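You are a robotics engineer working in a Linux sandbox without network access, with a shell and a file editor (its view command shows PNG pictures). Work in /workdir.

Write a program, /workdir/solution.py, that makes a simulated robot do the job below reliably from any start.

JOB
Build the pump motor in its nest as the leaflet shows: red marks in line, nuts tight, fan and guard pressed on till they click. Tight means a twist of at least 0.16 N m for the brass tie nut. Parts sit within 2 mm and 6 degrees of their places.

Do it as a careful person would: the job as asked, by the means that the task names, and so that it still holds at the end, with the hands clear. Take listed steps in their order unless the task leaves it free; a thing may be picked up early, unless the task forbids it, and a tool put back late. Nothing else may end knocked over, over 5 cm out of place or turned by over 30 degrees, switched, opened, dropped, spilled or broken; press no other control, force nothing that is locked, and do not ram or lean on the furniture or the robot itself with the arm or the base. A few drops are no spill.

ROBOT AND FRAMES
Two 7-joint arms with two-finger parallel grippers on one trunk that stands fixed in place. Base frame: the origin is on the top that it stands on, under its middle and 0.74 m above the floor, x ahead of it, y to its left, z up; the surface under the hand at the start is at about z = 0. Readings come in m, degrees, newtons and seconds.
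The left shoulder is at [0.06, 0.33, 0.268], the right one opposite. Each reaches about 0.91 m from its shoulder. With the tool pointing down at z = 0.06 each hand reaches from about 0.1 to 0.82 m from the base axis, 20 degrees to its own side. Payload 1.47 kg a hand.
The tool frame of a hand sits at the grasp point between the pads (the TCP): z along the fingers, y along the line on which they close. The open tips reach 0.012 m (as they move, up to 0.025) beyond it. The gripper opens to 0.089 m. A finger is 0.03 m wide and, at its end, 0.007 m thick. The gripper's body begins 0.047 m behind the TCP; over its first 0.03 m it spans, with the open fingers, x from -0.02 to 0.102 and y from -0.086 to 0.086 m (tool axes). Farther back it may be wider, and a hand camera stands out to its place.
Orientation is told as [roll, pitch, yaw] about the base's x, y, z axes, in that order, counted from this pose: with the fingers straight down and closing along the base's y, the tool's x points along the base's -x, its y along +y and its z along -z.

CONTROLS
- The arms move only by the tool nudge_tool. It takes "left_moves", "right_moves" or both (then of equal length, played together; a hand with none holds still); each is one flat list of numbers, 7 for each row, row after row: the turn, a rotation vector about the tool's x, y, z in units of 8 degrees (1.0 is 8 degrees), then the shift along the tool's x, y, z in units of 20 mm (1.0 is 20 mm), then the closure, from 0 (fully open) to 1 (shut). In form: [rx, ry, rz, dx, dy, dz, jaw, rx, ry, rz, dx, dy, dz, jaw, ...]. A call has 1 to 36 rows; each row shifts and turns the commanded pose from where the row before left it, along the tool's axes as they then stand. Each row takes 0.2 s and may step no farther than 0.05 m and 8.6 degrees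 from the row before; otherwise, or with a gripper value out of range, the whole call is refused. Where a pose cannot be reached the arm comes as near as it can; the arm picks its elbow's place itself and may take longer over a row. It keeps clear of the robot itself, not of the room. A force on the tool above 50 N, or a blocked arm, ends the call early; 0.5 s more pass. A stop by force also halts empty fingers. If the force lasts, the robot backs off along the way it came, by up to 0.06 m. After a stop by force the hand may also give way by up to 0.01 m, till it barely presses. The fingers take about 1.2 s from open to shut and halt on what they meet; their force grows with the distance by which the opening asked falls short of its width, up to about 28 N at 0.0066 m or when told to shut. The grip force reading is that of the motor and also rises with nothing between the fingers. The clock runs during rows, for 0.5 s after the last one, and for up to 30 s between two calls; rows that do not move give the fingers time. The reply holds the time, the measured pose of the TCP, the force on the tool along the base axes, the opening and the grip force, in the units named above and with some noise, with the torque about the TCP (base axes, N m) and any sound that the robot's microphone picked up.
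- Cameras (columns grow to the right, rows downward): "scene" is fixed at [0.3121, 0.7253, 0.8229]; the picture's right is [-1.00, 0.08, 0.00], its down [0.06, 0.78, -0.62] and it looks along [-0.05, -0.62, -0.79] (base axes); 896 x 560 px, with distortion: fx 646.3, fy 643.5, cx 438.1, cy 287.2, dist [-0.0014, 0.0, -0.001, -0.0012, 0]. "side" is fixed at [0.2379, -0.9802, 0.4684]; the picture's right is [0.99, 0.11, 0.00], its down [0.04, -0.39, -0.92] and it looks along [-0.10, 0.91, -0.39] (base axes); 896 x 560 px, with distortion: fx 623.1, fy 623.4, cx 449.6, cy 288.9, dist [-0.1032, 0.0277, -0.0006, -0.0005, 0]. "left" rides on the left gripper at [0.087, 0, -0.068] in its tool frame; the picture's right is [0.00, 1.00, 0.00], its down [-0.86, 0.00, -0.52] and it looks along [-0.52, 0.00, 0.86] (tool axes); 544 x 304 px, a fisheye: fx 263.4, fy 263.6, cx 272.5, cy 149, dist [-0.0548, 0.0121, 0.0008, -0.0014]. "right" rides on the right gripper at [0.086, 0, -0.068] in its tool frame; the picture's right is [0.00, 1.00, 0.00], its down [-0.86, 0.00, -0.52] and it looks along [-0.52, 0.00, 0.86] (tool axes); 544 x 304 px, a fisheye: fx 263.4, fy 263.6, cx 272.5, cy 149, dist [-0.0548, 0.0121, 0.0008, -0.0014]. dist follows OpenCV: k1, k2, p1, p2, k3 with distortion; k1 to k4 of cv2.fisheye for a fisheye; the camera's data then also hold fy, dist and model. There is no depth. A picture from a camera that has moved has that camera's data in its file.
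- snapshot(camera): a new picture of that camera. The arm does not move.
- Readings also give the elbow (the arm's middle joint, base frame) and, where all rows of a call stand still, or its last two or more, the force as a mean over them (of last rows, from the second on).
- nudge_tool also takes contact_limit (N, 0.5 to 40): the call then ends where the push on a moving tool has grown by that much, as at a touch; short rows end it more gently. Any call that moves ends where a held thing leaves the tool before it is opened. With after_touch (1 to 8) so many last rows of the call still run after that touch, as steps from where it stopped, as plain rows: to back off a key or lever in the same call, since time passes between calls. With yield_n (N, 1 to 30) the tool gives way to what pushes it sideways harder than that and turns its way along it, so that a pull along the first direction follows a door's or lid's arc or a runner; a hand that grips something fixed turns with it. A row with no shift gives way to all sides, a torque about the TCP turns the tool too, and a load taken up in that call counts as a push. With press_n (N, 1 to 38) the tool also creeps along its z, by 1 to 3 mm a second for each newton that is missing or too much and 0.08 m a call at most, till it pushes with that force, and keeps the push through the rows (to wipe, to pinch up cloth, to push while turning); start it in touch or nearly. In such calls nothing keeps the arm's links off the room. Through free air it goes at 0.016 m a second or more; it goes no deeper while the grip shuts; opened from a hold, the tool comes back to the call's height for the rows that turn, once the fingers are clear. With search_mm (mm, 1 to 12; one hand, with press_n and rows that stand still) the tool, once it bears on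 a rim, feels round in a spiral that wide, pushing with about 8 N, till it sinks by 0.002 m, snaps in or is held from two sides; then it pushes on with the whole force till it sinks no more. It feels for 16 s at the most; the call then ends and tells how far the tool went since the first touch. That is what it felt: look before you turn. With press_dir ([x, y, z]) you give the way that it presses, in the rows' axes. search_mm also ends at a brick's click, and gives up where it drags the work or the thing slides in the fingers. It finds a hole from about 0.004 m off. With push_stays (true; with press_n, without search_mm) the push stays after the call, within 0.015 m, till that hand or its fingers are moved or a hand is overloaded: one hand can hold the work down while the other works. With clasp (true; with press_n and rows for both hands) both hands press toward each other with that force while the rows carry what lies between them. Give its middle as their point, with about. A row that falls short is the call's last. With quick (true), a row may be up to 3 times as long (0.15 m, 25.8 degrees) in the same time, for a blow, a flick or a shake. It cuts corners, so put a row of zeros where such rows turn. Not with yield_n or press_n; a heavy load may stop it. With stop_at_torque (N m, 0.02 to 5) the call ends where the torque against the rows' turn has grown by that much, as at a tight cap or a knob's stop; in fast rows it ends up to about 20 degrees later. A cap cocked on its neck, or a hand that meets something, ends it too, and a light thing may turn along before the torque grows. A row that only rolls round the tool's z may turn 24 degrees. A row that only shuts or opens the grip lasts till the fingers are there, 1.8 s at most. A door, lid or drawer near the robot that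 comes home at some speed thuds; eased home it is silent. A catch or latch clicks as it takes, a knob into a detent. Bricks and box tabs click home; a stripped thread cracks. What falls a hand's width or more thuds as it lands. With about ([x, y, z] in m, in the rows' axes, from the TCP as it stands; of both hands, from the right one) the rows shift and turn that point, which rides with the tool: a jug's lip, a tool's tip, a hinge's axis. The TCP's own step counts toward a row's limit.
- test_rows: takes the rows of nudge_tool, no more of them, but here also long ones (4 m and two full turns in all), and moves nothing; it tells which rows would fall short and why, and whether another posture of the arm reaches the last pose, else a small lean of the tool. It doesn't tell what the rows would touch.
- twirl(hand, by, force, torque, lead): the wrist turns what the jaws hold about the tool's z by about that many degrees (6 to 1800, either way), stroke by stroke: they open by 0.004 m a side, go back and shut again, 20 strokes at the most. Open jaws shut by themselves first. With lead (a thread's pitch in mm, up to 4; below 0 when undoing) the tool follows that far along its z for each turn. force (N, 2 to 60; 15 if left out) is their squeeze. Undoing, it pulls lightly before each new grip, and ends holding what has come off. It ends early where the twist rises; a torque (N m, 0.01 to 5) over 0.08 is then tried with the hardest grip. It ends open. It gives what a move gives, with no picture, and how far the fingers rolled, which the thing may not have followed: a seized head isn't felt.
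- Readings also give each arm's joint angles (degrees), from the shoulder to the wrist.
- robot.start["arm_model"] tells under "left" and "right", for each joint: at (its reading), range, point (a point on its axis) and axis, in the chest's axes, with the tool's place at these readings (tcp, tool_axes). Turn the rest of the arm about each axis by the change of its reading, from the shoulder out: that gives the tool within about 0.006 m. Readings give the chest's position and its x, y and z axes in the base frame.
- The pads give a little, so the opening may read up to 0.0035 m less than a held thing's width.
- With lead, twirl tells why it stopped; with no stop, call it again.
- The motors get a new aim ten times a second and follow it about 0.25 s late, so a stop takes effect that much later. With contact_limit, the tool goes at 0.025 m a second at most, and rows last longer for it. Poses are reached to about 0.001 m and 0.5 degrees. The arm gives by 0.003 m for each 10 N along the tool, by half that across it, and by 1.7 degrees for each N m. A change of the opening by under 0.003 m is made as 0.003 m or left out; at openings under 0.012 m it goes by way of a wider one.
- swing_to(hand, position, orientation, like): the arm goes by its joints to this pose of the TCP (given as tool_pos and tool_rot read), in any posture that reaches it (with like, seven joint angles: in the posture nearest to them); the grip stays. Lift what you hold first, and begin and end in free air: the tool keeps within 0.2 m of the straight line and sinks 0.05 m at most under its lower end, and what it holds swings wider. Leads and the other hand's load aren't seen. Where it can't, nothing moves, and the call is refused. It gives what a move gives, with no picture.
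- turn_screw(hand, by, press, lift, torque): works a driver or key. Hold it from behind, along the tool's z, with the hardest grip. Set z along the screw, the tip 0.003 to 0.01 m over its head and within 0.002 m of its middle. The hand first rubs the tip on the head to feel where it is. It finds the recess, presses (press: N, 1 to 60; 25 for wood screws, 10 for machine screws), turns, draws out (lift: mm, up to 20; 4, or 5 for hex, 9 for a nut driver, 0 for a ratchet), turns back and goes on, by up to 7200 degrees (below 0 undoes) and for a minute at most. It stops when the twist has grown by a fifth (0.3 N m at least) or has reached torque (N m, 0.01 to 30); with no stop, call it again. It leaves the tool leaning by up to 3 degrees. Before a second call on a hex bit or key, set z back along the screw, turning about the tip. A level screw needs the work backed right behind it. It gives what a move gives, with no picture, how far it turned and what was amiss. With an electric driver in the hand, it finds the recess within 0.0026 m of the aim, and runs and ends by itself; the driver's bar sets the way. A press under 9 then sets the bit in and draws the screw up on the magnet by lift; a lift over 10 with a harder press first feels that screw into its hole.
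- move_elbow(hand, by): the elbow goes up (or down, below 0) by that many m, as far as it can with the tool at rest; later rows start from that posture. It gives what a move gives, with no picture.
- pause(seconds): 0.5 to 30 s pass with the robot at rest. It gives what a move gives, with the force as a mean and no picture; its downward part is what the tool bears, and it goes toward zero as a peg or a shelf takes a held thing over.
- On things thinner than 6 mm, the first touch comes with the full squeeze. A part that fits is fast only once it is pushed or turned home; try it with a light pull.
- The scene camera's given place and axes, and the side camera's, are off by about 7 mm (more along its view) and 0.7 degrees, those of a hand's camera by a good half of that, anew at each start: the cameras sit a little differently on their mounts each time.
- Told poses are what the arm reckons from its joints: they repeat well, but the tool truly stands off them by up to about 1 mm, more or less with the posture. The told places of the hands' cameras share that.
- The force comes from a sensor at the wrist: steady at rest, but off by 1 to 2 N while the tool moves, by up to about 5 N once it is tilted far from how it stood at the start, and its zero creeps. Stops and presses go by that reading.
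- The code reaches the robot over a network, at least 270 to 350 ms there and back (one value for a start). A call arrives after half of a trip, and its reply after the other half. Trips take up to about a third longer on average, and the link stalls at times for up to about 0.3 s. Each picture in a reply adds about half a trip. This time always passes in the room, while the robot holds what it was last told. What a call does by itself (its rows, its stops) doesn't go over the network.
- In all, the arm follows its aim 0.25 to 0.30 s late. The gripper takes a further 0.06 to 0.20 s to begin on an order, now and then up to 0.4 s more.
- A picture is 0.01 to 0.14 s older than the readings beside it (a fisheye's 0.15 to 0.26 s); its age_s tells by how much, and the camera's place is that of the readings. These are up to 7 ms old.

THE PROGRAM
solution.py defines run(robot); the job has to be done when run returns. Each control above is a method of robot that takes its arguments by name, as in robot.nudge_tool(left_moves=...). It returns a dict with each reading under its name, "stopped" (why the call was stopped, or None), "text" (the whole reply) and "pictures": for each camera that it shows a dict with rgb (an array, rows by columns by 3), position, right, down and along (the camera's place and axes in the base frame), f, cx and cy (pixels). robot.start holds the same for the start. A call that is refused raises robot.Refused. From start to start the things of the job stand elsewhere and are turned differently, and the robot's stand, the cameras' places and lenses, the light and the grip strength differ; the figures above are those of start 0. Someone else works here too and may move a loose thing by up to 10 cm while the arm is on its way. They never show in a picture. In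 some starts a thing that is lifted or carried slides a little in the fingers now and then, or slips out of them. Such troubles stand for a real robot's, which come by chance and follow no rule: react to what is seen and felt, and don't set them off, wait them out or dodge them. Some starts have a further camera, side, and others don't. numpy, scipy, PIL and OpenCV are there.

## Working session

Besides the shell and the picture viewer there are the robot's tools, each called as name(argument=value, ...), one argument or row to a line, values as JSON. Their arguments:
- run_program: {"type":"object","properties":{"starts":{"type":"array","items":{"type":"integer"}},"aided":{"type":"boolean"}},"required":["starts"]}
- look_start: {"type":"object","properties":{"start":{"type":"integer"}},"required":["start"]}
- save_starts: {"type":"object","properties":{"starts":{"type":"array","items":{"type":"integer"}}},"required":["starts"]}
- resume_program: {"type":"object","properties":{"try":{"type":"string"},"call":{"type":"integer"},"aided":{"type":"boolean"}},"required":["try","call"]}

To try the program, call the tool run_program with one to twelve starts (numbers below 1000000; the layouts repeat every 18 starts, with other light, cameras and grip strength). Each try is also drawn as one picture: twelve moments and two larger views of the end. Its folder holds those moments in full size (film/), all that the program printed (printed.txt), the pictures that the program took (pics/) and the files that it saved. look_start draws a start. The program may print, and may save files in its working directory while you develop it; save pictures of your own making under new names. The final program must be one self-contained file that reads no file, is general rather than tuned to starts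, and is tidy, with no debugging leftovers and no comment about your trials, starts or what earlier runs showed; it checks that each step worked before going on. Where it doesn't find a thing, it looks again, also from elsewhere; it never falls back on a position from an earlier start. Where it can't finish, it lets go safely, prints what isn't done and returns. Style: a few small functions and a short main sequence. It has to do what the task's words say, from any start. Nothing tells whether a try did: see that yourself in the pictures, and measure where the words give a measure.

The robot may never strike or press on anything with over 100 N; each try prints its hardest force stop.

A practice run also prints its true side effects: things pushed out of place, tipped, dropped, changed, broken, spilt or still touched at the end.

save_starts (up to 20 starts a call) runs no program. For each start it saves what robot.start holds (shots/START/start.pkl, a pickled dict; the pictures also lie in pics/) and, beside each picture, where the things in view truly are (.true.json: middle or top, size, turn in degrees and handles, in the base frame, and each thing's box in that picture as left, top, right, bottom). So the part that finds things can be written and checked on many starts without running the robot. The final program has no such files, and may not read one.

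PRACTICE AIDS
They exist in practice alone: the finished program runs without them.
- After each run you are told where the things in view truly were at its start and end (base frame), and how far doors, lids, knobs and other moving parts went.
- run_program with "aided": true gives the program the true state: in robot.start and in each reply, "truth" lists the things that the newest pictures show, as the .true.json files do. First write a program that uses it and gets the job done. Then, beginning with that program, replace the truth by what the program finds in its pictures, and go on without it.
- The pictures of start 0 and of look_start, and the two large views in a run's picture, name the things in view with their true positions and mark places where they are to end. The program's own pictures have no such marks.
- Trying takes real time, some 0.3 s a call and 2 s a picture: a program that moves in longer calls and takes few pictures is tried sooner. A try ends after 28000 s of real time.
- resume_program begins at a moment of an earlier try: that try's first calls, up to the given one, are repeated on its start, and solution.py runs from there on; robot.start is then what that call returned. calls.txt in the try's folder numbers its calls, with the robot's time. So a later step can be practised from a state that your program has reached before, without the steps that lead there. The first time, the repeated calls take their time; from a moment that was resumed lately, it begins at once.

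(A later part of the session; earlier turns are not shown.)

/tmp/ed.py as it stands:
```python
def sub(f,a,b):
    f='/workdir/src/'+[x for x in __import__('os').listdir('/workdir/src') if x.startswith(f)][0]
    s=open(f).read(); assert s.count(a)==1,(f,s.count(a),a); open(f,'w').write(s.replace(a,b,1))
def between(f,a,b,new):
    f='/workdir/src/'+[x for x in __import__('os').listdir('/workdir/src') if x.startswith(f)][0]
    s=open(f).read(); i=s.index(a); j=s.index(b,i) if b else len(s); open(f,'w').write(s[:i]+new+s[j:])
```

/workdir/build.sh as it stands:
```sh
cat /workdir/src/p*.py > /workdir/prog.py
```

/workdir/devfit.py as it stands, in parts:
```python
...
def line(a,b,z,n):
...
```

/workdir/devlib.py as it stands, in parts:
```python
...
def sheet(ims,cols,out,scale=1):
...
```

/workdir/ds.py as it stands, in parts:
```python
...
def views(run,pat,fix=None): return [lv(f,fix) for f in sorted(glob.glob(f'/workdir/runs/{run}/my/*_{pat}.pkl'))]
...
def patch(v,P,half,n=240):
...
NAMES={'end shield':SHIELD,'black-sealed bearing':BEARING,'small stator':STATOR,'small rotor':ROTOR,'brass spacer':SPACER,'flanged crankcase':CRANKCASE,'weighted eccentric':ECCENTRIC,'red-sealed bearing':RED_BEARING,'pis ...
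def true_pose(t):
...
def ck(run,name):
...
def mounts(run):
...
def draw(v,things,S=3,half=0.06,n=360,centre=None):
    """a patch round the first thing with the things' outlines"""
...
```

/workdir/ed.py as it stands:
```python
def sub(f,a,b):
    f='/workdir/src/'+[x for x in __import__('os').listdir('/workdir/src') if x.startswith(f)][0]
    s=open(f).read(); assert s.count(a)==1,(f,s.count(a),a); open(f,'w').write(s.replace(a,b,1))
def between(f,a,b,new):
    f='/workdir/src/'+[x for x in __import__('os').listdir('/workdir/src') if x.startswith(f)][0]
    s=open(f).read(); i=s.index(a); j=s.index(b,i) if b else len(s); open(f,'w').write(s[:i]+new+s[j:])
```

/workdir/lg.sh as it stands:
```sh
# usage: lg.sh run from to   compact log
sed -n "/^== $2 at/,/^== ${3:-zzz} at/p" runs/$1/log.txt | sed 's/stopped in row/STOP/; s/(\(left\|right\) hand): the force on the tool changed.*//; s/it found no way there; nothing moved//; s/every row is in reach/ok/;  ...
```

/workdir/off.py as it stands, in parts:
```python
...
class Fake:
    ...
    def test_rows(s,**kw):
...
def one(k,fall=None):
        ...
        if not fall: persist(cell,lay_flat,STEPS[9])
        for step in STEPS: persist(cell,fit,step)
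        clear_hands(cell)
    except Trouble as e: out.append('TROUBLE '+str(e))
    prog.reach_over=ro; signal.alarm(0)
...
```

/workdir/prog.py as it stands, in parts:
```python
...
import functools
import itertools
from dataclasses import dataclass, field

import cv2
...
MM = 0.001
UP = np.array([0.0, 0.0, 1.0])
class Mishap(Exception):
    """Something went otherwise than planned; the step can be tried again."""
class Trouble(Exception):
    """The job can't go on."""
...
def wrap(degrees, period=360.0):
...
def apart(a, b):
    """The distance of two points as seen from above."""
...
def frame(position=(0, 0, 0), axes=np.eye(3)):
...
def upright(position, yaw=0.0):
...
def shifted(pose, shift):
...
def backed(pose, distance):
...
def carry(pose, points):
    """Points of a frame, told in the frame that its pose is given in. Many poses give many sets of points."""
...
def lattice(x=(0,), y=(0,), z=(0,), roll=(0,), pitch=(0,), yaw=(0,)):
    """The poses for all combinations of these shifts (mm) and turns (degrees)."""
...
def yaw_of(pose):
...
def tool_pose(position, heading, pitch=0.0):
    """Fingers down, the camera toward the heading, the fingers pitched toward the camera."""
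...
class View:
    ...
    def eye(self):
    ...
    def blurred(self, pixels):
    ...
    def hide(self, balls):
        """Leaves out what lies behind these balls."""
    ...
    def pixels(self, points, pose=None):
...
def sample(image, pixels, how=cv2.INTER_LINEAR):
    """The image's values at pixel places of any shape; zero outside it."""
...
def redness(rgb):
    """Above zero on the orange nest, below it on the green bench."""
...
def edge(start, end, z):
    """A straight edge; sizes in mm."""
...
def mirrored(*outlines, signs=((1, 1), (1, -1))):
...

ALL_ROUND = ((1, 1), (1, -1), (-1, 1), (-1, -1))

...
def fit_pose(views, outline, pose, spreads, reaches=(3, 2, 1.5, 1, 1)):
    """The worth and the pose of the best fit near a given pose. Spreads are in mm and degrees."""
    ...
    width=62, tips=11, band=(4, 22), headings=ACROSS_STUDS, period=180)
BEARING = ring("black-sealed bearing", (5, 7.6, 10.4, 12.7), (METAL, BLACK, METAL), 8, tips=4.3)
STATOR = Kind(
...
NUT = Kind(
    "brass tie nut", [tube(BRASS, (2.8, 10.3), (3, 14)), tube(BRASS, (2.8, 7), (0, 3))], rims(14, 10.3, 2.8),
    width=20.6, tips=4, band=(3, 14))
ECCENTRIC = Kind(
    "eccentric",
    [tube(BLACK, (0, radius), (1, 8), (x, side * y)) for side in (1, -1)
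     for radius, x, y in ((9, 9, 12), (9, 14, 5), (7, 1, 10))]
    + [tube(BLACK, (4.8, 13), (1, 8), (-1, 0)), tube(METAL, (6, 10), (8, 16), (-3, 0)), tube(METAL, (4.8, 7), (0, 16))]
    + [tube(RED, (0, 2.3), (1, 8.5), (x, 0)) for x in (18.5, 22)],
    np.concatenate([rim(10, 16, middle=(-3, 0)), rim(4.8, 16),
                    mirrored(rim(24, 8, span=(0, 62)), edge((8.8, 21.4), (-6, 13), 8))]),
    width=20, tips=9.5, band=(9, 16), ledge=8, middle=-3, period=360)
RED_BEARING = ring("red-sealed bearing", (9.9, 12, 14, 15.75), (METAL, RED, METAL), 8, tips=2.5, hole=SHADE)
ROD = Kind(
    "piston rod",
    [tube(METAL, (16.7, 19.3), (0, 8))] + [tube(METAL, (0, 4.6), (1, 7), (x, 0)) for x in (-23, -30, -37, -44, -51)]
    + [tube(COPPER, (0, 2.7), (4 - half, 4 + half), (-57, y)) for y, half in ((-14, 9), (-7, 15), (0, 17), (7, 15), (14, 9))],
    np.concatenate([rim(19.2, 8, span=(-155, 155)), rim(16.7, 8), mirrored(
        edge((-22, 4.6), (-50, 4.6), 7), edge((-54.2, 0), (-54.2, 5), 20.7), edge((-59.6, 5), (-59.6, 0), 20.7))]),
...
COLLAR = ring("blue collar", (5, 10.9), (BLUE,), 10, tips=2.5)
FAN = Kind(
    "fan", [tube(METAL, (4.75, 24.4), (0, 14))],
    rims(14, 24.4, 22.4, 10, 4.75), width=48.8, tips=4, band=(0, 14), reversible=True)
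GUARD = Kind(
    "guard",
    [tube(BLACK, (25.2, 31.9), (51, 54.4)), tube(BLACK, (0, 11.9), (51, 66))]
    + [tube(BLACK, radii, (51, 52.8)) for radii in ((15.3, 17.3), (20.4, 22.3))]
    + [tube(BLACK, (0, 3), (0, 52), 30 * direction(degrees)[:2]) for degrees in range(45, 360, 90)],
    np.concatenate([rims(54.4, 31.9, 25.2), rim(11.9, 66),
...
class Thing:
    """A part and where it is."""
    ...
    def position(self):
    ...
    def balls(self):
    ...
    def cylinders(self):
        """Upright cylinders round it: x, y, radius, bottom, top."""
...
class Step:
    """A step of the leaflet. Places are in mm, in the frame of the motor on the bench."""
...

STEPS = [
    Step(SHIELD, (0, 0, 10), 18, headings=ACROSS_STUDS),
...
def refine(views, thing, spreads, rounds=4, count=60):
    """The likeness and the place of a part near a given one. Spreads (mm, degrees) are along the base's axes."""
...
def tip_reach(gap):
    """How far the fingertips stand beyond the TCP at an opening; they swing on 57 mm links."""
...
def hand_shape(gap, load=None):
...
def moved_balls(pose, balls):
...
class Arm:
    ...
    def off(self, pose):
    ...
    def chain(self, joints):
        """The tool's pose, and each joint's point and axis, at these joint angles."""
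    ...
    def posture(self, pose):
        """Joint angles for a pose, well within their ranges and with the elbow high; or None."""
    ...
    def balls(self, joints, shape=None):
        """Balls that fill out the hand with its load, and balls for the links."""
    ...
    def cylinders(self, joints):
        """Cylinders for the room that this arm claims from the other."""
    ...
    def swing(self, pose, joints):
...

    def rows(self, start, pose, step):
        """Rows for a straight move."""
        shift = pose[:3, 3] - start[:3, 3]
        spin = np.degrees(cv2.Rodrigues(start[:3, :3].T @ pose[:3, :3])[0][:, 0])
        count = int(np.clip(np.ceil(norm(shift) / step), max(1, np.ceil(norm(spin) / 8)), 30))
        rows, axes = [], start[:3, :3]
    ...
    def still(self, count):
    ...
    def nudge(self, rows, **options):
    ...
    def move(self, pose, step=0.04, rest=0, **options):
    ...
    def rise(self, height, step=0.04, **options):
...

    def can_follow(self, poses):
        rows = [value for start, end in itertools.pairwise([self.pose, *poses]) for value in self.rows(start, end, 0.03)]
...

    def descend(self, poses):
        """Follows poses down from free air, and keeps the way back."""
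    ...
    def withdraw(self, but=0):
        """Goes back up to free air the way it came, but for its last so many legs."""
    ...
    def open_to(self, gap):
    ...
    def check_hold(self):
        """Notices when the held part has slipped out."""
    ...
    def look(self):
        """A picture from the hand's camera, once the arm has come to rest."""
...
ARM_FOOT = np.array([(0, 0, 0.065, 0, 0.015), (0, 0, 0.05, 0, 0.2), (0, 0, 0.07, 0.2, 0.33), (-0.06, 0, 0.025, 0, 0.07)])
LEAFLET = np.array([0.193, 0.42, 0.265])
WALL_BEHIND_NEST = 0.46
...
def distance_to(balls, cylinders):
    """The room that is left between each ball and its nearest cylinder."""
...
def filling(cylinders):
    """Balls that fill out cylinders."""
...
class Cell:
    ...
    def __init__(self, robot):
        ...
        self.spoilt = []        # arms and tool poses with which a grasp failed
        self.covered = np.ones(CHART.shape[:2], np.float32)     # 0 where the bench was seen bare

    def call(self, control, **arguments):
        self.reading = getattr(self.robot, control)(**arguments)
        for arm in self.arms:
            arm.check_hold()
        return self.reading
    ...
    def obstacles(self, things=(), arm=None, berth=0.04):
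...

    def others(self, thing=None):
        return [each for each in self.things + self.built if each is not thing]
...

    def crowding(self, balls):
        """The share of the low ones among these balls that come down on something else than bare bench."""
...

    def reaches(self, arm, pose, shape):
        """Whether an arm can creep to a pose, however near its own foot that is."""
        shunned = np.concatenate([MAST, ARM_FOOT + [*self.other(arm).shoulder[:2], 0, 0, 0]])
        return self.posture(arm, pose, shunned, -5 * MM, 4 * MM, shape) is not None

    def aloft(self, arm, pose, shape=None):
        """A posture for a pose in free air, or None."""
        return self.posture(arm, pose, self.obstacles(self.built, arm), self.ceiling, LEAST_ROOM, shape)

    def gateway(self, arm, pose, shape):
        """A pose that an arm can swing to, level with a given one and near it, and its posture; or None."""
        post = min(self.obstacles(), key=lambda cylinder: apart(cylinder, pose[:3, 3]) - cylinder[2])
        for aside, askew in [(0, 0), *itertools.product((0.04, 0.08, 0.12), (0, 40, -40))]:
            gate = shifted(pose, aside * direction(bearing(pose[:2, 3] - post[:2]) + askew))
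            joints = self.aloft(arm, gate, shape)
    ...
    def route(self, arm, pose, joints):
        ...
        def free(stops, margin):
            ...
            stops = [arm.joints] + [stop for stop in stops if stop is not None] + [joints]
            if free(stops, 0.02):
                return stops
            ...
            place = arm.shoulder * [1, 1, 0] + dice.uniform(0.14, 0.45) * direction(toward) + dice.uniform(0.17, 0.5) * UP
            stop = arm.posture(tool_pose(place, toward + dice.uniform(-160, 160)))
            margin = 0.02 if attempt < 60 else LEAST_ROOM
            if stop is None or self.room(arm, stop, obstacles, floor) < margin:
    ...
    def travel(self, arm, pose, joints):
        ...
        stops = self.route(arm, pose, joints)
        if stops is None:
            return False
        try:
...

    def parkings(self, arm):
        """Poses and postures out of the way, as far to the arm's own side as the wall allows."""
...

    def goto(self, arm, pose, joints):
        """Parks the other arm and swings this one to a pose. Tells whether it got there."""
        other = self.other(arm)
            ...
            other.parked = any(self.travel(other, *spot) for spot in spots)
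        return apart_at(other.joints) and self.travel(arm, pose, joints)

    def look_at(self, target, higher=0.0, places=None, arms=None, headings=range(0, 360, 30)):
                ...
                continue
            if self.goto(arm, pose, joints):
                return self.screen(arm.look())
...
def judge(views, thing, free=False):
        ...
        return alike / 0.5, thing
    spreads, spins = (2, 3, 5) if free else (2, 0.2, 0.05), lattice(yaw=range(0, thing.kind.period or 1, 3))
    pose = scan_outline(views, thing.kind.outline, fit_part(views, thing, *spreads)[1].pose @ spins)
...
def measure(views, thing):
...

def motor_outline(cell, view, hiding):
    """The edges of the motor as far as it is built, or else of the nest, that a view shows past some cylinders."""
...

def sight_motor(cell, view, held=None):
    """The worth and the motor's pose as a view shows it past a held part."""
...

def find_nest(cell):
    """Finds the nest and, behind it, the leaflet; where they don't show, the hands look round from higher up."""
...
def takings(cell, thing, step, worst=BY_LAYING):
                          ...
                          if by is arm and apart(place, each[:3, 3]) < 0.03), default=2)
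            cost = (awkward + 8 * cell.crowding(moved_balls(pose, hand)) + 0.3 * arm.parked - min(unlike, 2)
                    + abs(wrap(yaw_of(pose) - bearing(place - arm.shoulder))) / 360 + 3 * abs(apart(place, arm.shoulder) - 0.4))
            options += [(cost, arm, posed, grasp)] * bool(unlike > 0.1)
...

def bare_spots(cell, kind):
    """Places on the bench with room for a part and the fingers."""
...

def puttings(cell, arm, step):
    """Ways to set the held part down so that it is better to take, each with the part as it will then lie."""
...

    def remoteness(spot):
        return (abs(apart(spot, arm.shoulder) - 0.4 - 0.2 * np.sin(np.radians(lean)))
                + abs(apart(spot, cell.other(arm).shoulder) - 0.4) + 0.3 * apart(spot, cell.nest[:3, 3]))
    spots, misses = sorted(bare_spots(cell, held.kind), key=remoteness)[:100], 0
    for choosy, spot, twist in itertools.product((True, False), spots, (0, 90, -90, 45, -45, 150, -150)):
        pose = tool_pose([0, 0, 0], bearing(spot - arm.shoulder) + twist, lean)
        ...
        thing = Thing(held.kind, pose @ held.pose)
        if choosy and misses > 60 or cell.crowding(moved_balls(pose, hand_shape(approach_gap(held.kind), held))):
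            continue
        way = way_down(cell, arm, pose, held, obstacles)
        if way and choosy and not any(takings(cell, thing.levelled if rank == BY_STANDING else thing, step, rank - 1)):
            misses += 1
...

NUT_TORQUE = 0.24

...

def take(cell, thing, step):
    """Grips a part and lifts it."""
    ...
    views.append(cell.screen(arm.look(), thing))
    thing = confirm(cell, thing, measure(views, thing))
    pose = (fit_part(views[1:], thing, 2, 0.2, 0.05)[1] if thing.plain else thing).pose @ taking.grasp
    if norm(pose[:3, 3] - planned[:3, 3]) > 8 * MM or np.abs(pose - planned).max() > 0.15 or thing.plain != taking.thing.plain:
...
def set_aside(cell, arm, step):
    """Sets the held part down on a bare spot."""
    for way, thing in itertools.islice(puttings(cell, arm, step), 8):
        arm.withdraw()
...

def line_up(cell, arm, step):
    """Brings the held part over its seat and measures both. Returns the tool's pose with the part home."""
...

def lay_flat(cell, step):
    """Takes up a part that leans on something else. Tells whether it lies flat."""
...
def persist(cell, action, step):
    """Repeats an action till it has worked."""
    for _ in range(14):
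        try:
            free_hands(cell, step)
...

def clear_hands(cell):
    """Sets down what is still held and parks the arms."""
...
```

View /workdir/v/a.png

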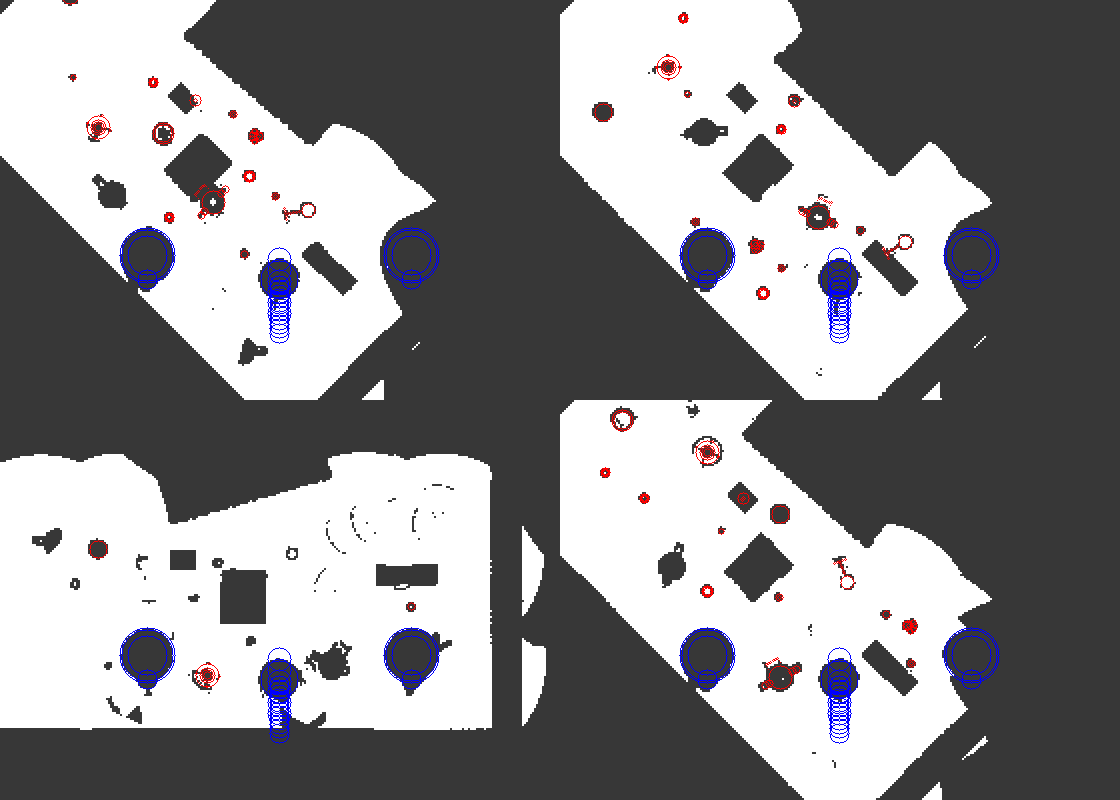

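```bash
cd /workdir && cat runs/017_*/log.txt | grep -o 'heard:.*' | sort | uniq -c | sort -rn | head; cat > /tmp/e.py <<'E'
import sys; sys.path.insert(0,'/workdir')
from ds import *
ims=[]
for r in ('017_start58','017_start63'):
    m=mounts(r); c=ck(r,'end')
    for tag in ('seateccen','seatred','seatrod','seatcolla'):
        for v in views(r,tag,m):
            ims.append(patch(v,c.motor[:3,3]+[0,0,0.088],0.045,360))
sheet(ims,3,'v/a.png')
E
python /tmp/e.py; sh lg.sh 017_start63 s13 end | grep -E 'contact=[23]|press|heard' | cut -c1-220
```

```text
      2 heard: snap
      1 heard: thud | stopped in row 7 (right hand): the held thing left the tool; the commanded pose is now the measured one
734 1616.3 nudge r contact=27 p[257.7 42.5 134.2] r[-0.5 1.1 -118.0] F[-2.3 -4.3 17.6] g48.8
739 1630.4 nudge r contact=35 p[257.9 42.9 145.8] r[-0.4 0.9 -118.1] F[-3.9 -8.8 26.9] g14.8  heard: snap
778 1703.2 nudge r press_n=8 search_=3 p[257.4 41.5 157.8] r[0.3 0.4 -71.4] F[0.79 -1.55 7.29] g24.1  the right tool went since the first touch: [0.0008, 0.0004, -0.0009]
779 1708.8 nudge r contact=27 p[258.4 43.9 156.3] r[0.7 0.8 -72.3] F[-2.3 -6.6 22.6] g24.1  heard: snap
```

View /workdir/v/a.png

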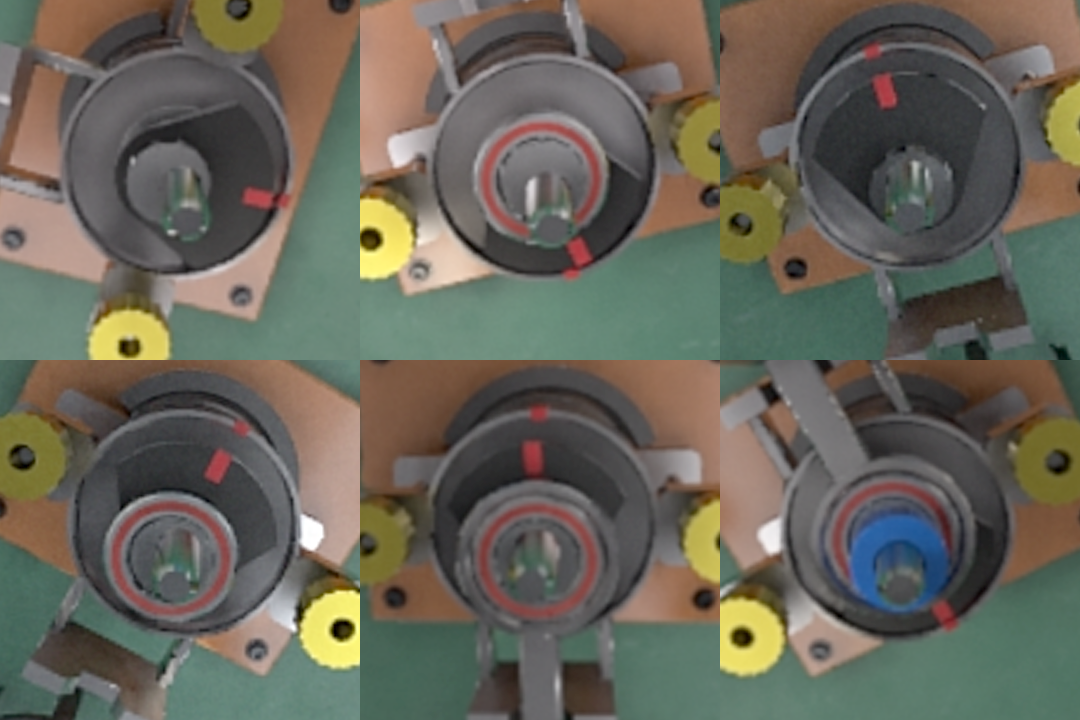

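```bash
cd /workdir && cp -r src src_old3 && cat > /tmp/ed1.py <<'E'
import sys; sys.path.insert(0,'/workdir')
from ed import *
# ---- parts
sub('p3_','(METAL, BLACK, METAL), 8, tips=4.3)','(METAL, BLACK, METAL), 8, tips=2.8)')
sub('p3_','''    np.concatenate([rim(10, 16, middle=(-3, 0)), rim(4.8, 16),
                    mirrored(rim(24, 8, span=(0, 62)), edge((8.8, 21.4), (-6, 13), 8))]),''','''    np.concatenate([rim(10, 16, middle=(-3, 0)), rim(4.8, 16), mirrored(
        rim(24, 8, span=(0, 62)), edge((8.8, 21.4), (-6, 13), 8), *(edge((x, 2), (x + 5, 2), 8.3) for x in (17, 17.8, 18.6)))]),''')
between('p3_','STEPS = [',None,'''NUT_STEPS = [Step(NUT, (0, y, 78), 87, drop=6.5) for y in (44, -44)]
ECCENTRIC_STEP = Step(ECCENTRIC, (0, 0, 80), 122)
STEPS = [
    Step(SHIELD, (0, 0, 10), 18, headings=ACROSS_STUDS),
    Step(BEARING, (0, 0, 21), 26, drop=2.3, headings=ACROSS_STUDS),
    Step(STATOR, (0, 0, 18), 32, headings=ACROSS_STUDS),
    Step(ROTOR, (0, 0, 17), 54),
    Step(SPACER, (0, 0, 56), 122, drop=2),
    Step(CRANKCASE, (0, 0, 51), 72),
    *NUT_STEPS,
    Step(BEARING, (0, 0, 72), 122, drop=4.3),
    ECCENTRIC_STEP,
    Step(RED_BEARING, (-3, 0, 88), 96),
    Step(ROD, (-3, 0, 88), 97),
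    Step(COLLAR, (0, 0, 96), 122),
    Step(FAN, (0, 0, 106), 122),
    Step(GUARD, (0, 0, 74), 82),
]
''')
# ---- arm
sub('p4','''    def rows(self, start, pose, step):
        """Rows for a straight move."""''','''    def rows(self, start, pose, step, most_turn=8):
        """Rows for a straight move."""''')
sub('p4','np.ceil(norm(spin) / 8)), 30))','np.ceil(norm(spin) / most_turn)), 30))')
between('p4','    def can_follow','    def descend','''    def can_follow(self, poses, *row):
        rows = [value for start, end in itertools.pairwise([self.pose, *poses]) for value in self.rows(start, end, *row)]
        return "fall short" not in self.cell.robot.test_rows(**{f"{self.name}_moves": rows})["text"]

    def may_follow(self, joints, poses):
        """False where it can be told from here that the arm couldn't follow some poses from a posture."""
        sweep = [self.chain(each)[0] for each in np.linspace(self.joints, joints, 10)[1:]]
        return self.can_follow(sweep + poses, 1, 90) or not self.can_follow(sweep, 1, 90)

''')
# ---- cell
sub('p5','LEAFLET = np','UPPER_ARM = np.array([(0, 0, 0.1, 0.2, 0.55)])\nLEAFLET = np')
sub('p5','''        self.covered = np.ones''','''        self.refused = []       # arms and places that they couldn't swing to
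        self.clicks = 0
        self.shown = None       # the latest view of the motor past an empty hand
        self.covered = np.ones''')
sub('p5','''        for arm in self.arms:
            arm.check_hold()''','''        self.clicks += "snap" in self.reading["text"].partition("heard")[2]
        for arm in self.arms:
            arm.check_hold()''')
between('p5','    def others(','    def crowding','''    def shunned(self, arm):
        """Cylinders for what the robot keeps an arm clear of even in slow moves."""
        return np.concatenate([MAST, np.concatenate([ARM_FOOT, UPPER_ARM]) + [*self.other(arm).shoulder[:2], 0, 0, 0]])

    def others(self, thing=None):
        return [each for each in self.things + self.built if each is not thing]

    def screen(self, view, sought=None):
        """Leaves the robot, the leaflet and the known parts out of a view, and charts the bench that it shows."""
        deep, wide, high = LEAFLET
        face = [(deep * (up - 1) / 2, aside * wide, up * high)
                for up in np.linspace(0.06, 0.94, 12) for aside in np.linspace(-0.465, 0.465, 16)]
        view.hide(np.column_stack([carry(self.leaflet, face), np.full(len(face), 0.02)]))
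        view.hide(filling(self.obstacles(self.others(sought))))
        for arm in self.arms:
            view.hide(arm.balls(arm.joints)[1][:6 - 2 * (arm is view.arm)])
        self.chart(copy.copy(view))
        return view

    def chart(self, view):
        """Notes where a view shows bare bench. The bench under a part that lies plainly on it counts as bare."""
        view.usable = view.usable.copy()
        for thing in self.others() + [arm.load for arm in self.arms if arm.held]:
            view.hide(filling(thing.cylinders) + [0, 0, 0, 4 * MM])
        near = norm(CHART[..., :2] - view.eye[:2], axis=-1) < 0.65 * view.eye[2]
        bare, seen = view.bare(CHART[near])
        covered, points = np.where(seen, ~bare, self.covered[near]), np.c_[CHART[near], 0 * seen]
        for thing in self.things:
            covered *= not thing.plain or distance_to(points, thing.cylinders * [1, 1, 1, 0, 1]) > 4 * MM
        self.covered[near] = covered

''')
between('p5','    def reaches','    def gateway','''    def reaches(self, arm, pose, shape):
        """Whether an arm can creep to a pose, however near its own foot that is."""
        return self.posture(arm, pose, self.shunned(arm), -5 * MM, 0, shape) is not None

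    def refuses(self, arm, pose):
        return any(by is arm and norm(pose[:3, 3] - place) < 0.03 for by, place in self.refused)

    def aloft(self, arm, pose, shape=None):
        """A posture for a pose in free air, or None."""
        if self.refuses(arm, pose):
            return None
        return self.posture(arm, pose, self.obstacles(self.built, arm), self.ceiling, LEAST_ROOM, shape)

''')
sub('p5','''            if free(stops, 0.02):''','''            if not any(self.refuses(arm, arm.chain(stop)[0]) for stop in stops[1:-1]) and free(stops, 0.02):''')
sub('p5','''            stop = arm.posture(tool_pose(place, toward + dice.uniform(-160, 160)))
''','''            between = tool_pose(place, toward + dice.uniform(-160, 160))
            stop = None if self.refuses(arm, between) else arm.posture(between)
''')
between('p5','''        if stops is None:
            return False''','    def parkings','''        for a, b in itertools.pairwise(stops or []):
            for stop in np.linspace(a, b, 2 + int(abs(b[0] - a[0]) / 80))[1:]:
                goal = pose if np.allclose(stop, joints) else arm.chain(stop)[0]
                try:
                    if arm.swing(goal, stop)["stopped"]:
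                        return False
                except self.robot.Refused:
                    self.refused.append((arm, goal[:3, 3]))
                    return False
        return stops is not None and arm.off(pose) < 5 * MM

''')
sub('p5','''    def goto(self, arm, pose, joints):
        """Parks the other arm and swings this one to a pose. Tells whether it got there."""''','''    def make_way(self, arm, joints):
        """Parks the other arm. Tells whether it is clear of this one's next posture."""''')
sub('p5','return apart_at(other.joints) and self.travel(arm, pose, joints)','return apart_at(other.joints)')
sub('p5','if self.goto(arm, pose, joints):','if self.make_way(arm, joints) and self.travel(arm, pose, joints):')
# ---- seeing
sub('p6','lattice(yaw=range(0, thing.kind.period or 1, 3))','lattice(yaw=wrap(np.arange(0, period, 3), period))')
sub('p6','''    spreads, spins = (2, 3, 5) if free else (2, 0.2, 0.05), lattice(''','''    period = thing.kind.period or 1
    spreads, spins = (2, 3, 5) if free else (2, 0.2, 0.05), lattice(''')
between('p6','def motor_outline','def sight_motor','''def motor_outline(cell, view, hiding, kinds=None):
    """The edges of the motor as far as it is built, or else of the nest, that a view shows past some cylinders."""
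    if not cell.built:
        return placed(in_sight(view, NEST, cell.nest, hiding), inv(cell.motor) @ cell.nest)
    shown = []
    for index, (thing, step) in enumerate(zip(cell.built, STEPS)):
        covers = np.concatenate([hiding] + [thing.cylinders for thing in cell.built[index + 1:]])
        if kinds is None or thing.kind in kinds:
            shown.append(placed(in_sight(view, thing.kind.outline, cell.motor @ step.seat, covers), step.seat))
    return np.concatenate(shown)


''')
sub('p2','ALL_ROUND = (','''def placed(outline, pose):
    return np.column_stack([carry(pose, outline[:, :3]), outline[:, 3:] @ pose[:2, :2].T])


ALL_ROUND = (''')
sub('p6','def find_nest','''def mark_angle(cell, view):
    """By how many degrees a view shows the eccentric's red mark turned out of line."""
    motor, outline = sight_motor(cell, view)[1], motor_outline(cell, view, MAST, (ECCENTRIC, RED_BEARING))
    poses = motor @ lattice(yaw=range(360))
    red = sample(redness(view.blurred(1)), view.pixels(carry(poses, MM * np.array([(21, 0, 88.3), (22.5, 0, 88.3)]))))
    pose = fit_pose([view], outline, poses[red.sum(1).argmax()], (1, 1, 0.01, 0.01, 0.01, 3), (2, 1.5, 1, 1))[1]
    return yaw_of(inv(motor + cell.nest @ upright([0, 0, 0], -90)) @ pose)


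def find_nest''')
# ---- planning
sub('p7','''            cost = (awkward + 8 * cell.crowding(moved_balls(pose, hand)) + 0.3 * arm.parked - min(unlike, 2)
''','''            balls = moved_balls(pose, hand)
            tight = max(0.03 - distance_to(balls[balls[:, 3] > 0.015], cell.shunned(arm)).min(), 0)
            cost = (awkward + 8 * cell.crowding(balls) + 40 * tight + 0.3 * arm.parked - min(unlike, 2)
''')
between('p7','def bare_spots','def puttings','''def bare_spots(cell, arm, kind, lean):
    """Places on the bench at which an arm may set a part down; first the roomy ones that both hands reach with ease."""
    spots = CHART[::4, ::4].reshape(-1, 3)
    room = np.minimum(ndimage.distance_transform_edt(cell.covered < 0.5)[::4, ::4].ravel() * CHART_STEP,
                      distance_to(np.c_[spots + 0.01 * UP, 0 * spots[:, 0]], cell.obstacles(cell.others())))
    own, other, nest = (norm(spots[:, :2] - point[:2], axis=1) for point in (arm.shoulder, cell.other(arm).shoulder, cell.nest[:3, 3]))
    costs = (np.abs(own - 0.4 - 0.2 * np.sin(np.radians(lean))) + np.maximum(np.abs(other - 0.45) - 0.12, 0) + 0.3 * nest
             + 3 * np.maximum(0.2 - spots[:, 0], 0) + 6 * np.maximum(kind.radius + 0.04 - room, 0))
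    order = np.argsort(costs)
    return spots[order[room[order] > 0.035]]


''')
between('p7','''
    def remoteness''','    for choosy, spot','''    spots, misses = bare_spots(cell, arm, held.kind, lean)[:200], 0
''')
sub('p7','''        if choosy and misses > 60 or cell.crowding(moved_balls(pose, hand_shape(approach_gap(held.kind), held))):
            continue
        way = way_down(cell, arm, pose, held, obstacles)
''','''        balls = moved_balls(pose, hand_shape(approach_gap(held.kind), held))
        if choosy and misses > 60 or cell.crowding(balls) or distance_to(balls, obstacles).min() < 8 * MM:
            continue
        way = way_down(cell, arm, pose, held, obstacles)
''')
E
python /tmp/ed1.py && sed -n '/^def puttings/,$p' src/p7*
```

```text
def puttings(cell, arm, step):
    """Ways to set the held part down so that it is better to take, each with the part as it will then lie."""
    held, obstacles = arm.held, cell.obstacles(cell.others())
    rank, lean = setting(held.kind, held.pose[:3, :3].T)
    if rank is None:
        rank, lean = BY_LAYING, 0
    spots, misses = bare_spots(cell, arm, held.kind, lean)[:200], 0
    for choosy, spot, twist in itertools.product((True, False), spots, (0, 90, -90, 45, -45, 150, -150)):
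        pose = tool_pose([0, 0, 0], bearing(spot - arm.shoulder) + twist, lean)
        thing = Thing(held.kind, pose @ held.pose)
        pose = shifted(pose, spot - [*thing.centre[:2], thing.balls[:, 2].min()])
        thing = Thing(held.kind, pose @ held.pose)
        balls = moved_balls(pose, hand_shape(approach_gap(held.kind), held))
        if choosy and misses > 60 or cell.crowding(balls) or distance_to(balls, obstacles).min() < 8 * MM:
            continue
        way = way_down(cell, arm, pose, held, obstacles)
        if way and choosy and not any(takings(cell, thing.levelled if rank == BY_STANDING else thing, step, rank - 1)):
            misses += 1
        elif way:
            yield way, thing
```

```bash
cd /workdir && cat > /tmp/ed2.py <<'E'
import sys; sys.path.insert(0,'/workdir')
from ed import *
sub('p0','import itertools\n','import itertools\nimport re\n')
between('p8','NUT_TORQUE','def take(','''NUT_TORQUE, LEAST_TORQUE = 0.24, 0.175
NUT_RUN = 1800      # degrees that bring a nut to half a turn above its ear
PLATE_WIDTH = 0.043     # of the eccentric


def enter(cell, way):
    """Brings a hand to the first pose of a way, if it can follow all of it."""
    arm, poses = way.arm, [*way.poses, way.goal]
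    if not (cell.make_way(arm, way.joints) and arm.may_follow(way.joints, poses)
            and cell.travel(arm, way.gate, way.joints) and arm.can_follow(poses, 0.03)):
        return False
    arm.descend(poses[:1])
    return True


def reach_over(cell, thing, step):
    """Brings an open hand high over a part."""
    for taking in itertools.islice(takings(cell, thing, step), 150):
        if abs(taking.way.arm.asked_gap - approach_gap(thing.kind)) > MM:
            taking.way.arm.open_to(approach_gap(thing.kind))
        if enter(cell, taking.way):
            return taking
    raise Trouble(f"no hand can get at the {thing.kind.name}")


''')
sub('p8','''    thing = confirm(cell, thing, measure(views, thing))
''','''    thing = confirm(cell, thing, measure(views if judge(views[1:], thing)[0] > 0.6 else views[1:], thing))
''')
sub('p8','itertools.islice(puttings(cell, arm, step), 8)','itertools.islice(puttings(cell, arm, step), 30)')
between('p8','def line_up','def lay_flat','''def line_up(cell, ways):
    """Brings a hand over the motor, which it measures, as well as what it holds. Returns the arm and its pose at the goal."""
    way = next((way for way in itertools.islice(ways, 12) if enter(cell, way)), None)
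    if way is None:
        raise Mishap("the hand can't get over the motor")
    arm, place, views = way.arm, inv(cell.motor) @ way.goal, [way.arm.look()]
    arm.descend(way.poses[1:])
    views.append(arm.look())
    if arm.held:
        thought, load = arm.load, sight_load(views, arm.load)
        place, arm.held = place @ arm.held.pose @ inv(load.pose) @ arm.pose, Thing(load.kind, inv(arm.pose) @ load.pose)
        if np.abs(load.balls - thought.balls).max() > 4.5 * MM:
            raise Mishap(f"the {load.kind.name} slid in the fingers")
    first, second = (sight_motor(cell, view, arm.held)[1] for view in views)
    cell.motor = upright((first + second)[:3, 3] * [0.5, 0.5, 0], yaw_of(first + second))
    return arm, cell.motor @ place


def reach_in(cell, step, grasps, gap):
    """Lowers an open hand round a part that is home, with one of some grasps. Returns the arm."""
    ways = (way for arm in sorted(cell.arms, key=lambda arm: arm.parked) for grasp in grasps
            for way in itertools.islice(fittings(cell, step, arm, Thing(step.kind, inv(grasp))), 3))
    arm, pose = line_up(cell, ways)
    arm.open_to(gap)
    arm.descend([frame([*pose[:2, 3], arm.pose[2, 3]], pose[:3, :3]), shifted(pose, 0.012 * UP)])
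    if arm.move(pose, 2 * MM, rest=2, contact_limit=4)["stopped"] and arm.off(pose) > 2.5 * MM:
        raise Mishap(f"the fingers can't get round the {step.kind.name}")
    return arm


def step_back(cell, arm):
    """Takes the empty hand off the motor, and a picture of it on the way."""
    arm.withdraw(but=1)
    cell.shown = arm.look()
    arm.withdraw()


def insert(arm, step, home):
    """Lowers the held part to its seat, feeling for the way in where it catches."""
    def at(height):
        return shifted(home, (height - step.place[2]) * MM * UP)

    def short():
        return (arm.pose[2, 3] - home[2, 3]) / MM - step.drop

    hover, deepest = arm.pose[2, 3], step.place[2] + step.drop - 4
    arm.way.insert(0, np.r_[home[:2, 3], hover])
    for height, row in ((step.entry + 6, 5), (step.entry + 4, 2), (step.entry - 6, 1), (deepest, 1.2)):
        if height >= deepest and arm.move(at(height), row * MM, rest=2, contact_limit=4)["stopped"]:
            break
    if short() > 2.5:
        arm.nudge(arm.still(3), press_n=8, search_mm=3)
        arm.way[0][:2] = arm.pose[:2, 3]
    if short() > 2.5:
        raise Mishap(f"the {step.kind.name} stuck {short():.0f} mm short of its seat")


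def run_down(cell, arm):
    """Runs the held nut down its stud, short of the ear: drawn down on one side alone, the crankcase would cock."""
    rolled, arm.held = 0, None
    for _ in range(4):
        reply = cell.call("twirl", hand=arm.name, by=NUT_RUN - rolled, force=15, lead=1.0)
        rolled += abs(reply["fingers rolled"])
        if reply["stopped"] or rolled > NUT_RUN - 30:
            break
    arm.open_to(arm.gap)


def tighten(cell, step):
    """Tightens a nut that has been run down. Tells whether it is tight."""
    arm = reach_in(cell, step, [grasp_of(NUT, tool_pose([0, 0, 0], 0)[:3, :3], [])], approach_gap(NUT))
    text = cell.call("twirl", hand=arm.name, by=900, force=15, torque=NUT_TORQUE, lead=1.0)["text"]
    arm.open_to(arm.gap)
    arm.withdraw()
    reached = re.search(r"at about ([\\d.]+) N m", text)
    return float(reached[1]) > LEAST_TORQUE if reached else "rose to the torque" in text


def align_marks(cell, step):
    """Turns the eccentric by the corners of its plate till the red marks are in line. Tells whether they are."""
    for bound in (2.5, 2.5, 3, 4):
        angle = mark_angle(cell, cell.shown)
        if abs(angle) < bound:
            return True
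        spin = float(np.clip(angle, -12, 12))
        grasps = [upright([0, 0, 0], spin) @ backed(tool_pose([0.018, 0, 0.004], heading), tip_reach(PLATE_WIDTH))
                  for heading in (0, 180)]
        arm = reach_in(cell, step, grasps, PLATE_WIDTH + 0.0055)
        arm.open_to(PLATE_WIDTH - 0.003)
        arm.move(cell.motor @ upright([0, 0, 0], -spin) @ inv(cell.motor) @ arm.pose, rest=2)
        arm.open_to(PLATE_WIDTH + 0.0055)
        step_back(cell, arm)
    return False


def press_on(cell, arm, clicks):
    """Presses the held part on till it has clicked: in the grip, or else with the fingertips on its top."""
    kind, top = arm.held.kind, arm.load.position[2] + arm.held.kind.height
    if cell.clicks == clicks:
        arm.rise(-0.016, 0.5 * MM, contact_limit=27)
    for force in (32, 40):
        if cell.clicks == clicks:
            arm.open_to(max(arm.gap, kind.width * MM + 0.006) if arm.held else arm.asked_gap)
            arm.rise(top + 0.012 + tip_reach(0.014) - arm.pose[2, 3], 0.01)
            arm.open_to(0.014)
            arm.rise(-0.008, 0.002, contact_limit=4)
            arm.rise(-0.015 - force * 0.3 * MM, 0.8 * MM, contact_limit=force)
    if cell.clicks == clicks:
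        raise Trouble(f"the {kind.name} doesn't click")


def fit(cell, step):
    """Brings a part home. Tells whether it could be taken for that."""
    taking = take(cell, whereabouts(cell, step.kind), step)
    if taking.rank != DIRECT:
        return False
    arm, clicks = taking.way.arm, cell.clicks
    insert(arm, step, line_up(cell, fittings(cell, step, arm, arm.held))[1])
    if step.kind is NUT:
        run_down(cell, arm)
    elif step.kind in (FAN, GUARD):
        press_on(cell, arm, clicks)
    if arm.held:
        arm.open_to(step.kind.width * MM + 0.006)
    step_back(cell, arm)
    if not seated(cell, cell.shown, step):
        raise Trouble(f"the {step.kind.name} doesn't sit right")
    cell.built.append(Thing(step.kind, cell.motor @ step.seat))
    return True


''')
sub('p8','''    """Repeats an action till it has worked."""
''','''    """Repeats an action till it has worked."""
    cell.refused = []
''')
sub('p8','def clear_hands','''def assemble(cell, step):
    """Does a step of the leaflet. The nuts are tightened once both are on; what goes on the eccentric may turn it."""
    persist(cell, fit, step)
    if step is NUT_STEPS[-1]:
        for each in NUT_STEPS:
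            persist(cell, tighten, each)
    if step.kind in (ECCENTRIC, RED_BEARING, ROD, COLLAR):
        persist(cell, align_marks, ECCENTRIC_STEP)


def clear_hands''')
sub('p8','''        for step in STEPS:
            persist(cell, fit, step)
''','''        for step in STEPS:
            assemble(cell, step)
''')
E
python /tmp/ed2.py && sh build.sh && cat > /tmp/t1.py <<'E'
import sys; sys.path.insert(0,'/workdir')
from ds import *
for r in ('017_start58','017_start63'):
    m=mounts(r)
    for tag,s in (('seateccen','s10'),('seatred','s11'),('seatrod','s12'),('seatcolla','s13')):
        for v in views(r,tag,m):
            c=ck(r,s); T=[t for t in v.truth if t['name']=='weighted eccentric'][0]; C=[t for t in v.truth if t['name']=='flanged crankcase'][0]
            print(r,tag,round(mark_angle(c,v),1),'true vs nest',round(wrap(T['yaw']-yaw_of(c.nest)+90),1),'vs crank',round(wrap(T['yaw']-C['yaw']),1))
E
python /tmp/t1.py
cat > /tmp/t2.py <<'E'
import sys; sys.path.insert(0,'/workdir')
from ds import *
import collections
S=collections.defaultdict(list)
for r in ('017_start55','017_start58','017_start63','017_start60','017_start70'):
    m=mounts(r)
    for v in views(r,'take*',m):
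        if v.tool[2,3]>0.1 and v.tag not in('takerotor','takeshiel','takeguard','takecrank','takestato'): continue
        T=[t for t in v.truth if t['name'] in NAMES and apart(t['centre'],v.tool[:3,3])<0.03]
        if not T: S['none'].append(0); continue
        t=min(T,key=lambda t:apart(t['centre'],v.tool[:3,3])); th=Thing(NAMES[t['name']],true_pose(t))
        S[th.kind.name].append(round(float(judge([v],th)[0]),1))
for k,v in S.items(): print(k,v)
E
python /tmp/t2.py
```

```text
017_start58 seateccen 2.0 true vs nest 1.7 vs crank 4.0
017_start58 seatred 11.0 true vs nest 10.7 vs crank 11.0
017_start63 seateccen -0.8 true vs nest -0.7 vs crank -1.0
017_start63 seatred 2.3 true vs nest 3.3 vs crank 2.0
017_start63 seatrod 7.6 true vs nest 3.3 vs crank 2.0
017_start63 seatcolla 1.9 true vs nest 3.3 vs crank 2.0
end shield [1.3, 1.3, 1.2, 1.2, 1.3, 1.3, 1.2, 1.2, 1.4, 1.4]
black-sealed bearing [1.7, 1.6, 1.8, 1.8, 1.8, 1.8, 1.7, 1.7, 1.7, 1.6, 1.6, 1.7, 1.6, 1.7, 1.7, 1.7]
stator [1.0, 1.1, 1.2, 1.1, 1.2, 1.2, 1.3, 1.1, 1.3, 1.1, 1.1, 1.1, 1.2, 1.2, 1.1, 1.1, 0.9]
rotor [1.4, 1.3, 1.5, 1.4, 1.5, 1.5, 1.5, 1.5, 1.5, 1.5, 1.6, 1.5, 1.5, 1.5]
brass spacer [1.7, 1.5, 1.8, 1.7, 1.8, 1.6, 1.7]
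crankcase [1.4, 1.3, 1.5, 1.4, 1.4, 1.4, 1.5, 1.4, 1.3, 1.3, 1.4, 1.3, 1.5, 1.5]
brass tie nut [1.8, 1.8, 1.9, 1.8, 1.8, 1.9, 1.8, 1.7, 1.8, 1.8, 1.7]
eccentric [1.4, 0.9, 1.5, 1.3, 1.4, 1.5, 0.6]
red-sealed bearing [1.6, 1.7, 1.5, 1.5, 1.6, 1.5, 1.6, 1.6, 1.6, 1.5, 1.7, 1.5, 1.7, 1.6, 1.7, 1.5]
piston rod [1.2, 1.1, 1.2, 1.1, 1.2, 1.2]
blue collar [1.4]
fan [1.4]
guard [0.8, 0.7, 0.8, 0.7]
none [0]
```

```bash
cd /workdir && python - <<'E'
from ed import *
sub('p6','''    pose = fit_pose([view], outline, poses[red.sum(1).argmax()], (1, 1, 0.01, 0.01, 0.01, 3), (2, 1.5, 1, 1))[1]
''','''    middle = ndimage.gaussian_filter1d(red.sum(1), 5, mode="wrap").argmax()
    pose = fit_pose([view], outline, poses[middle], (1, 1, 0.01, 0.01, 0.01, 3), (2, 1.5, 1, 1))[1]
''')
E
sh build.sh; python /tmp/t1.py; cat > /tmp/t3.py <<'E'
import sys; sys.path.insert(0,'/workdir')
from ds import *
ims=[]
for r in ('017_start63',):
    m=mounts(r)
    for v in views(r,'takeguard',m)+views(r,'inspguard',m)[:1]:
        t=[t for t in v.truth if t['name']=='four-legged guard'][0]; th=Thing(GUARD,true_pose(t))
        a,t2=refine([v],th,(2.5,2.5,0,0,0,6)); s,t3=judge([v],th)
        print(v.tag,round(v.eye[2],3),round(a,2),round(fit_part([v],t3,2,.2,.05)[0],2),round(s,2))
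        ims.append(draw(v,[t3],half=0.05,n=400))
sheet(ims[-6:],3,'v/a.png')
E
python /tmp/t3.py
```

```text
017_start58 seateccen 2.0 true vs nest 1.7 vs crank 4.0
017_start58 seatred 10.9 true vs nest 10.7 vs crank 11.0
017_start63 seateccen -0.9 true vs nest -0.7 vs crank -1.0
017_start63 seatred 2.3 true vs nest 3.3 vs crank 2.0
017_start63 seatrod 7.6 true vs nest 3.3 vs crank 2.0
017_start63 seatcolla 1.9 true vs nest 3.3 vs crank 2.0
takeguard 0.246 0.48 0.32 0.81
takeguard 0.192 0.35 0.32 0.68
takeguard 0.246 0.48 0.34 0.83
takeguard 0.192 0.37 0.33 0.72
inspguard 0.25 0.66 0.56 1.27
```

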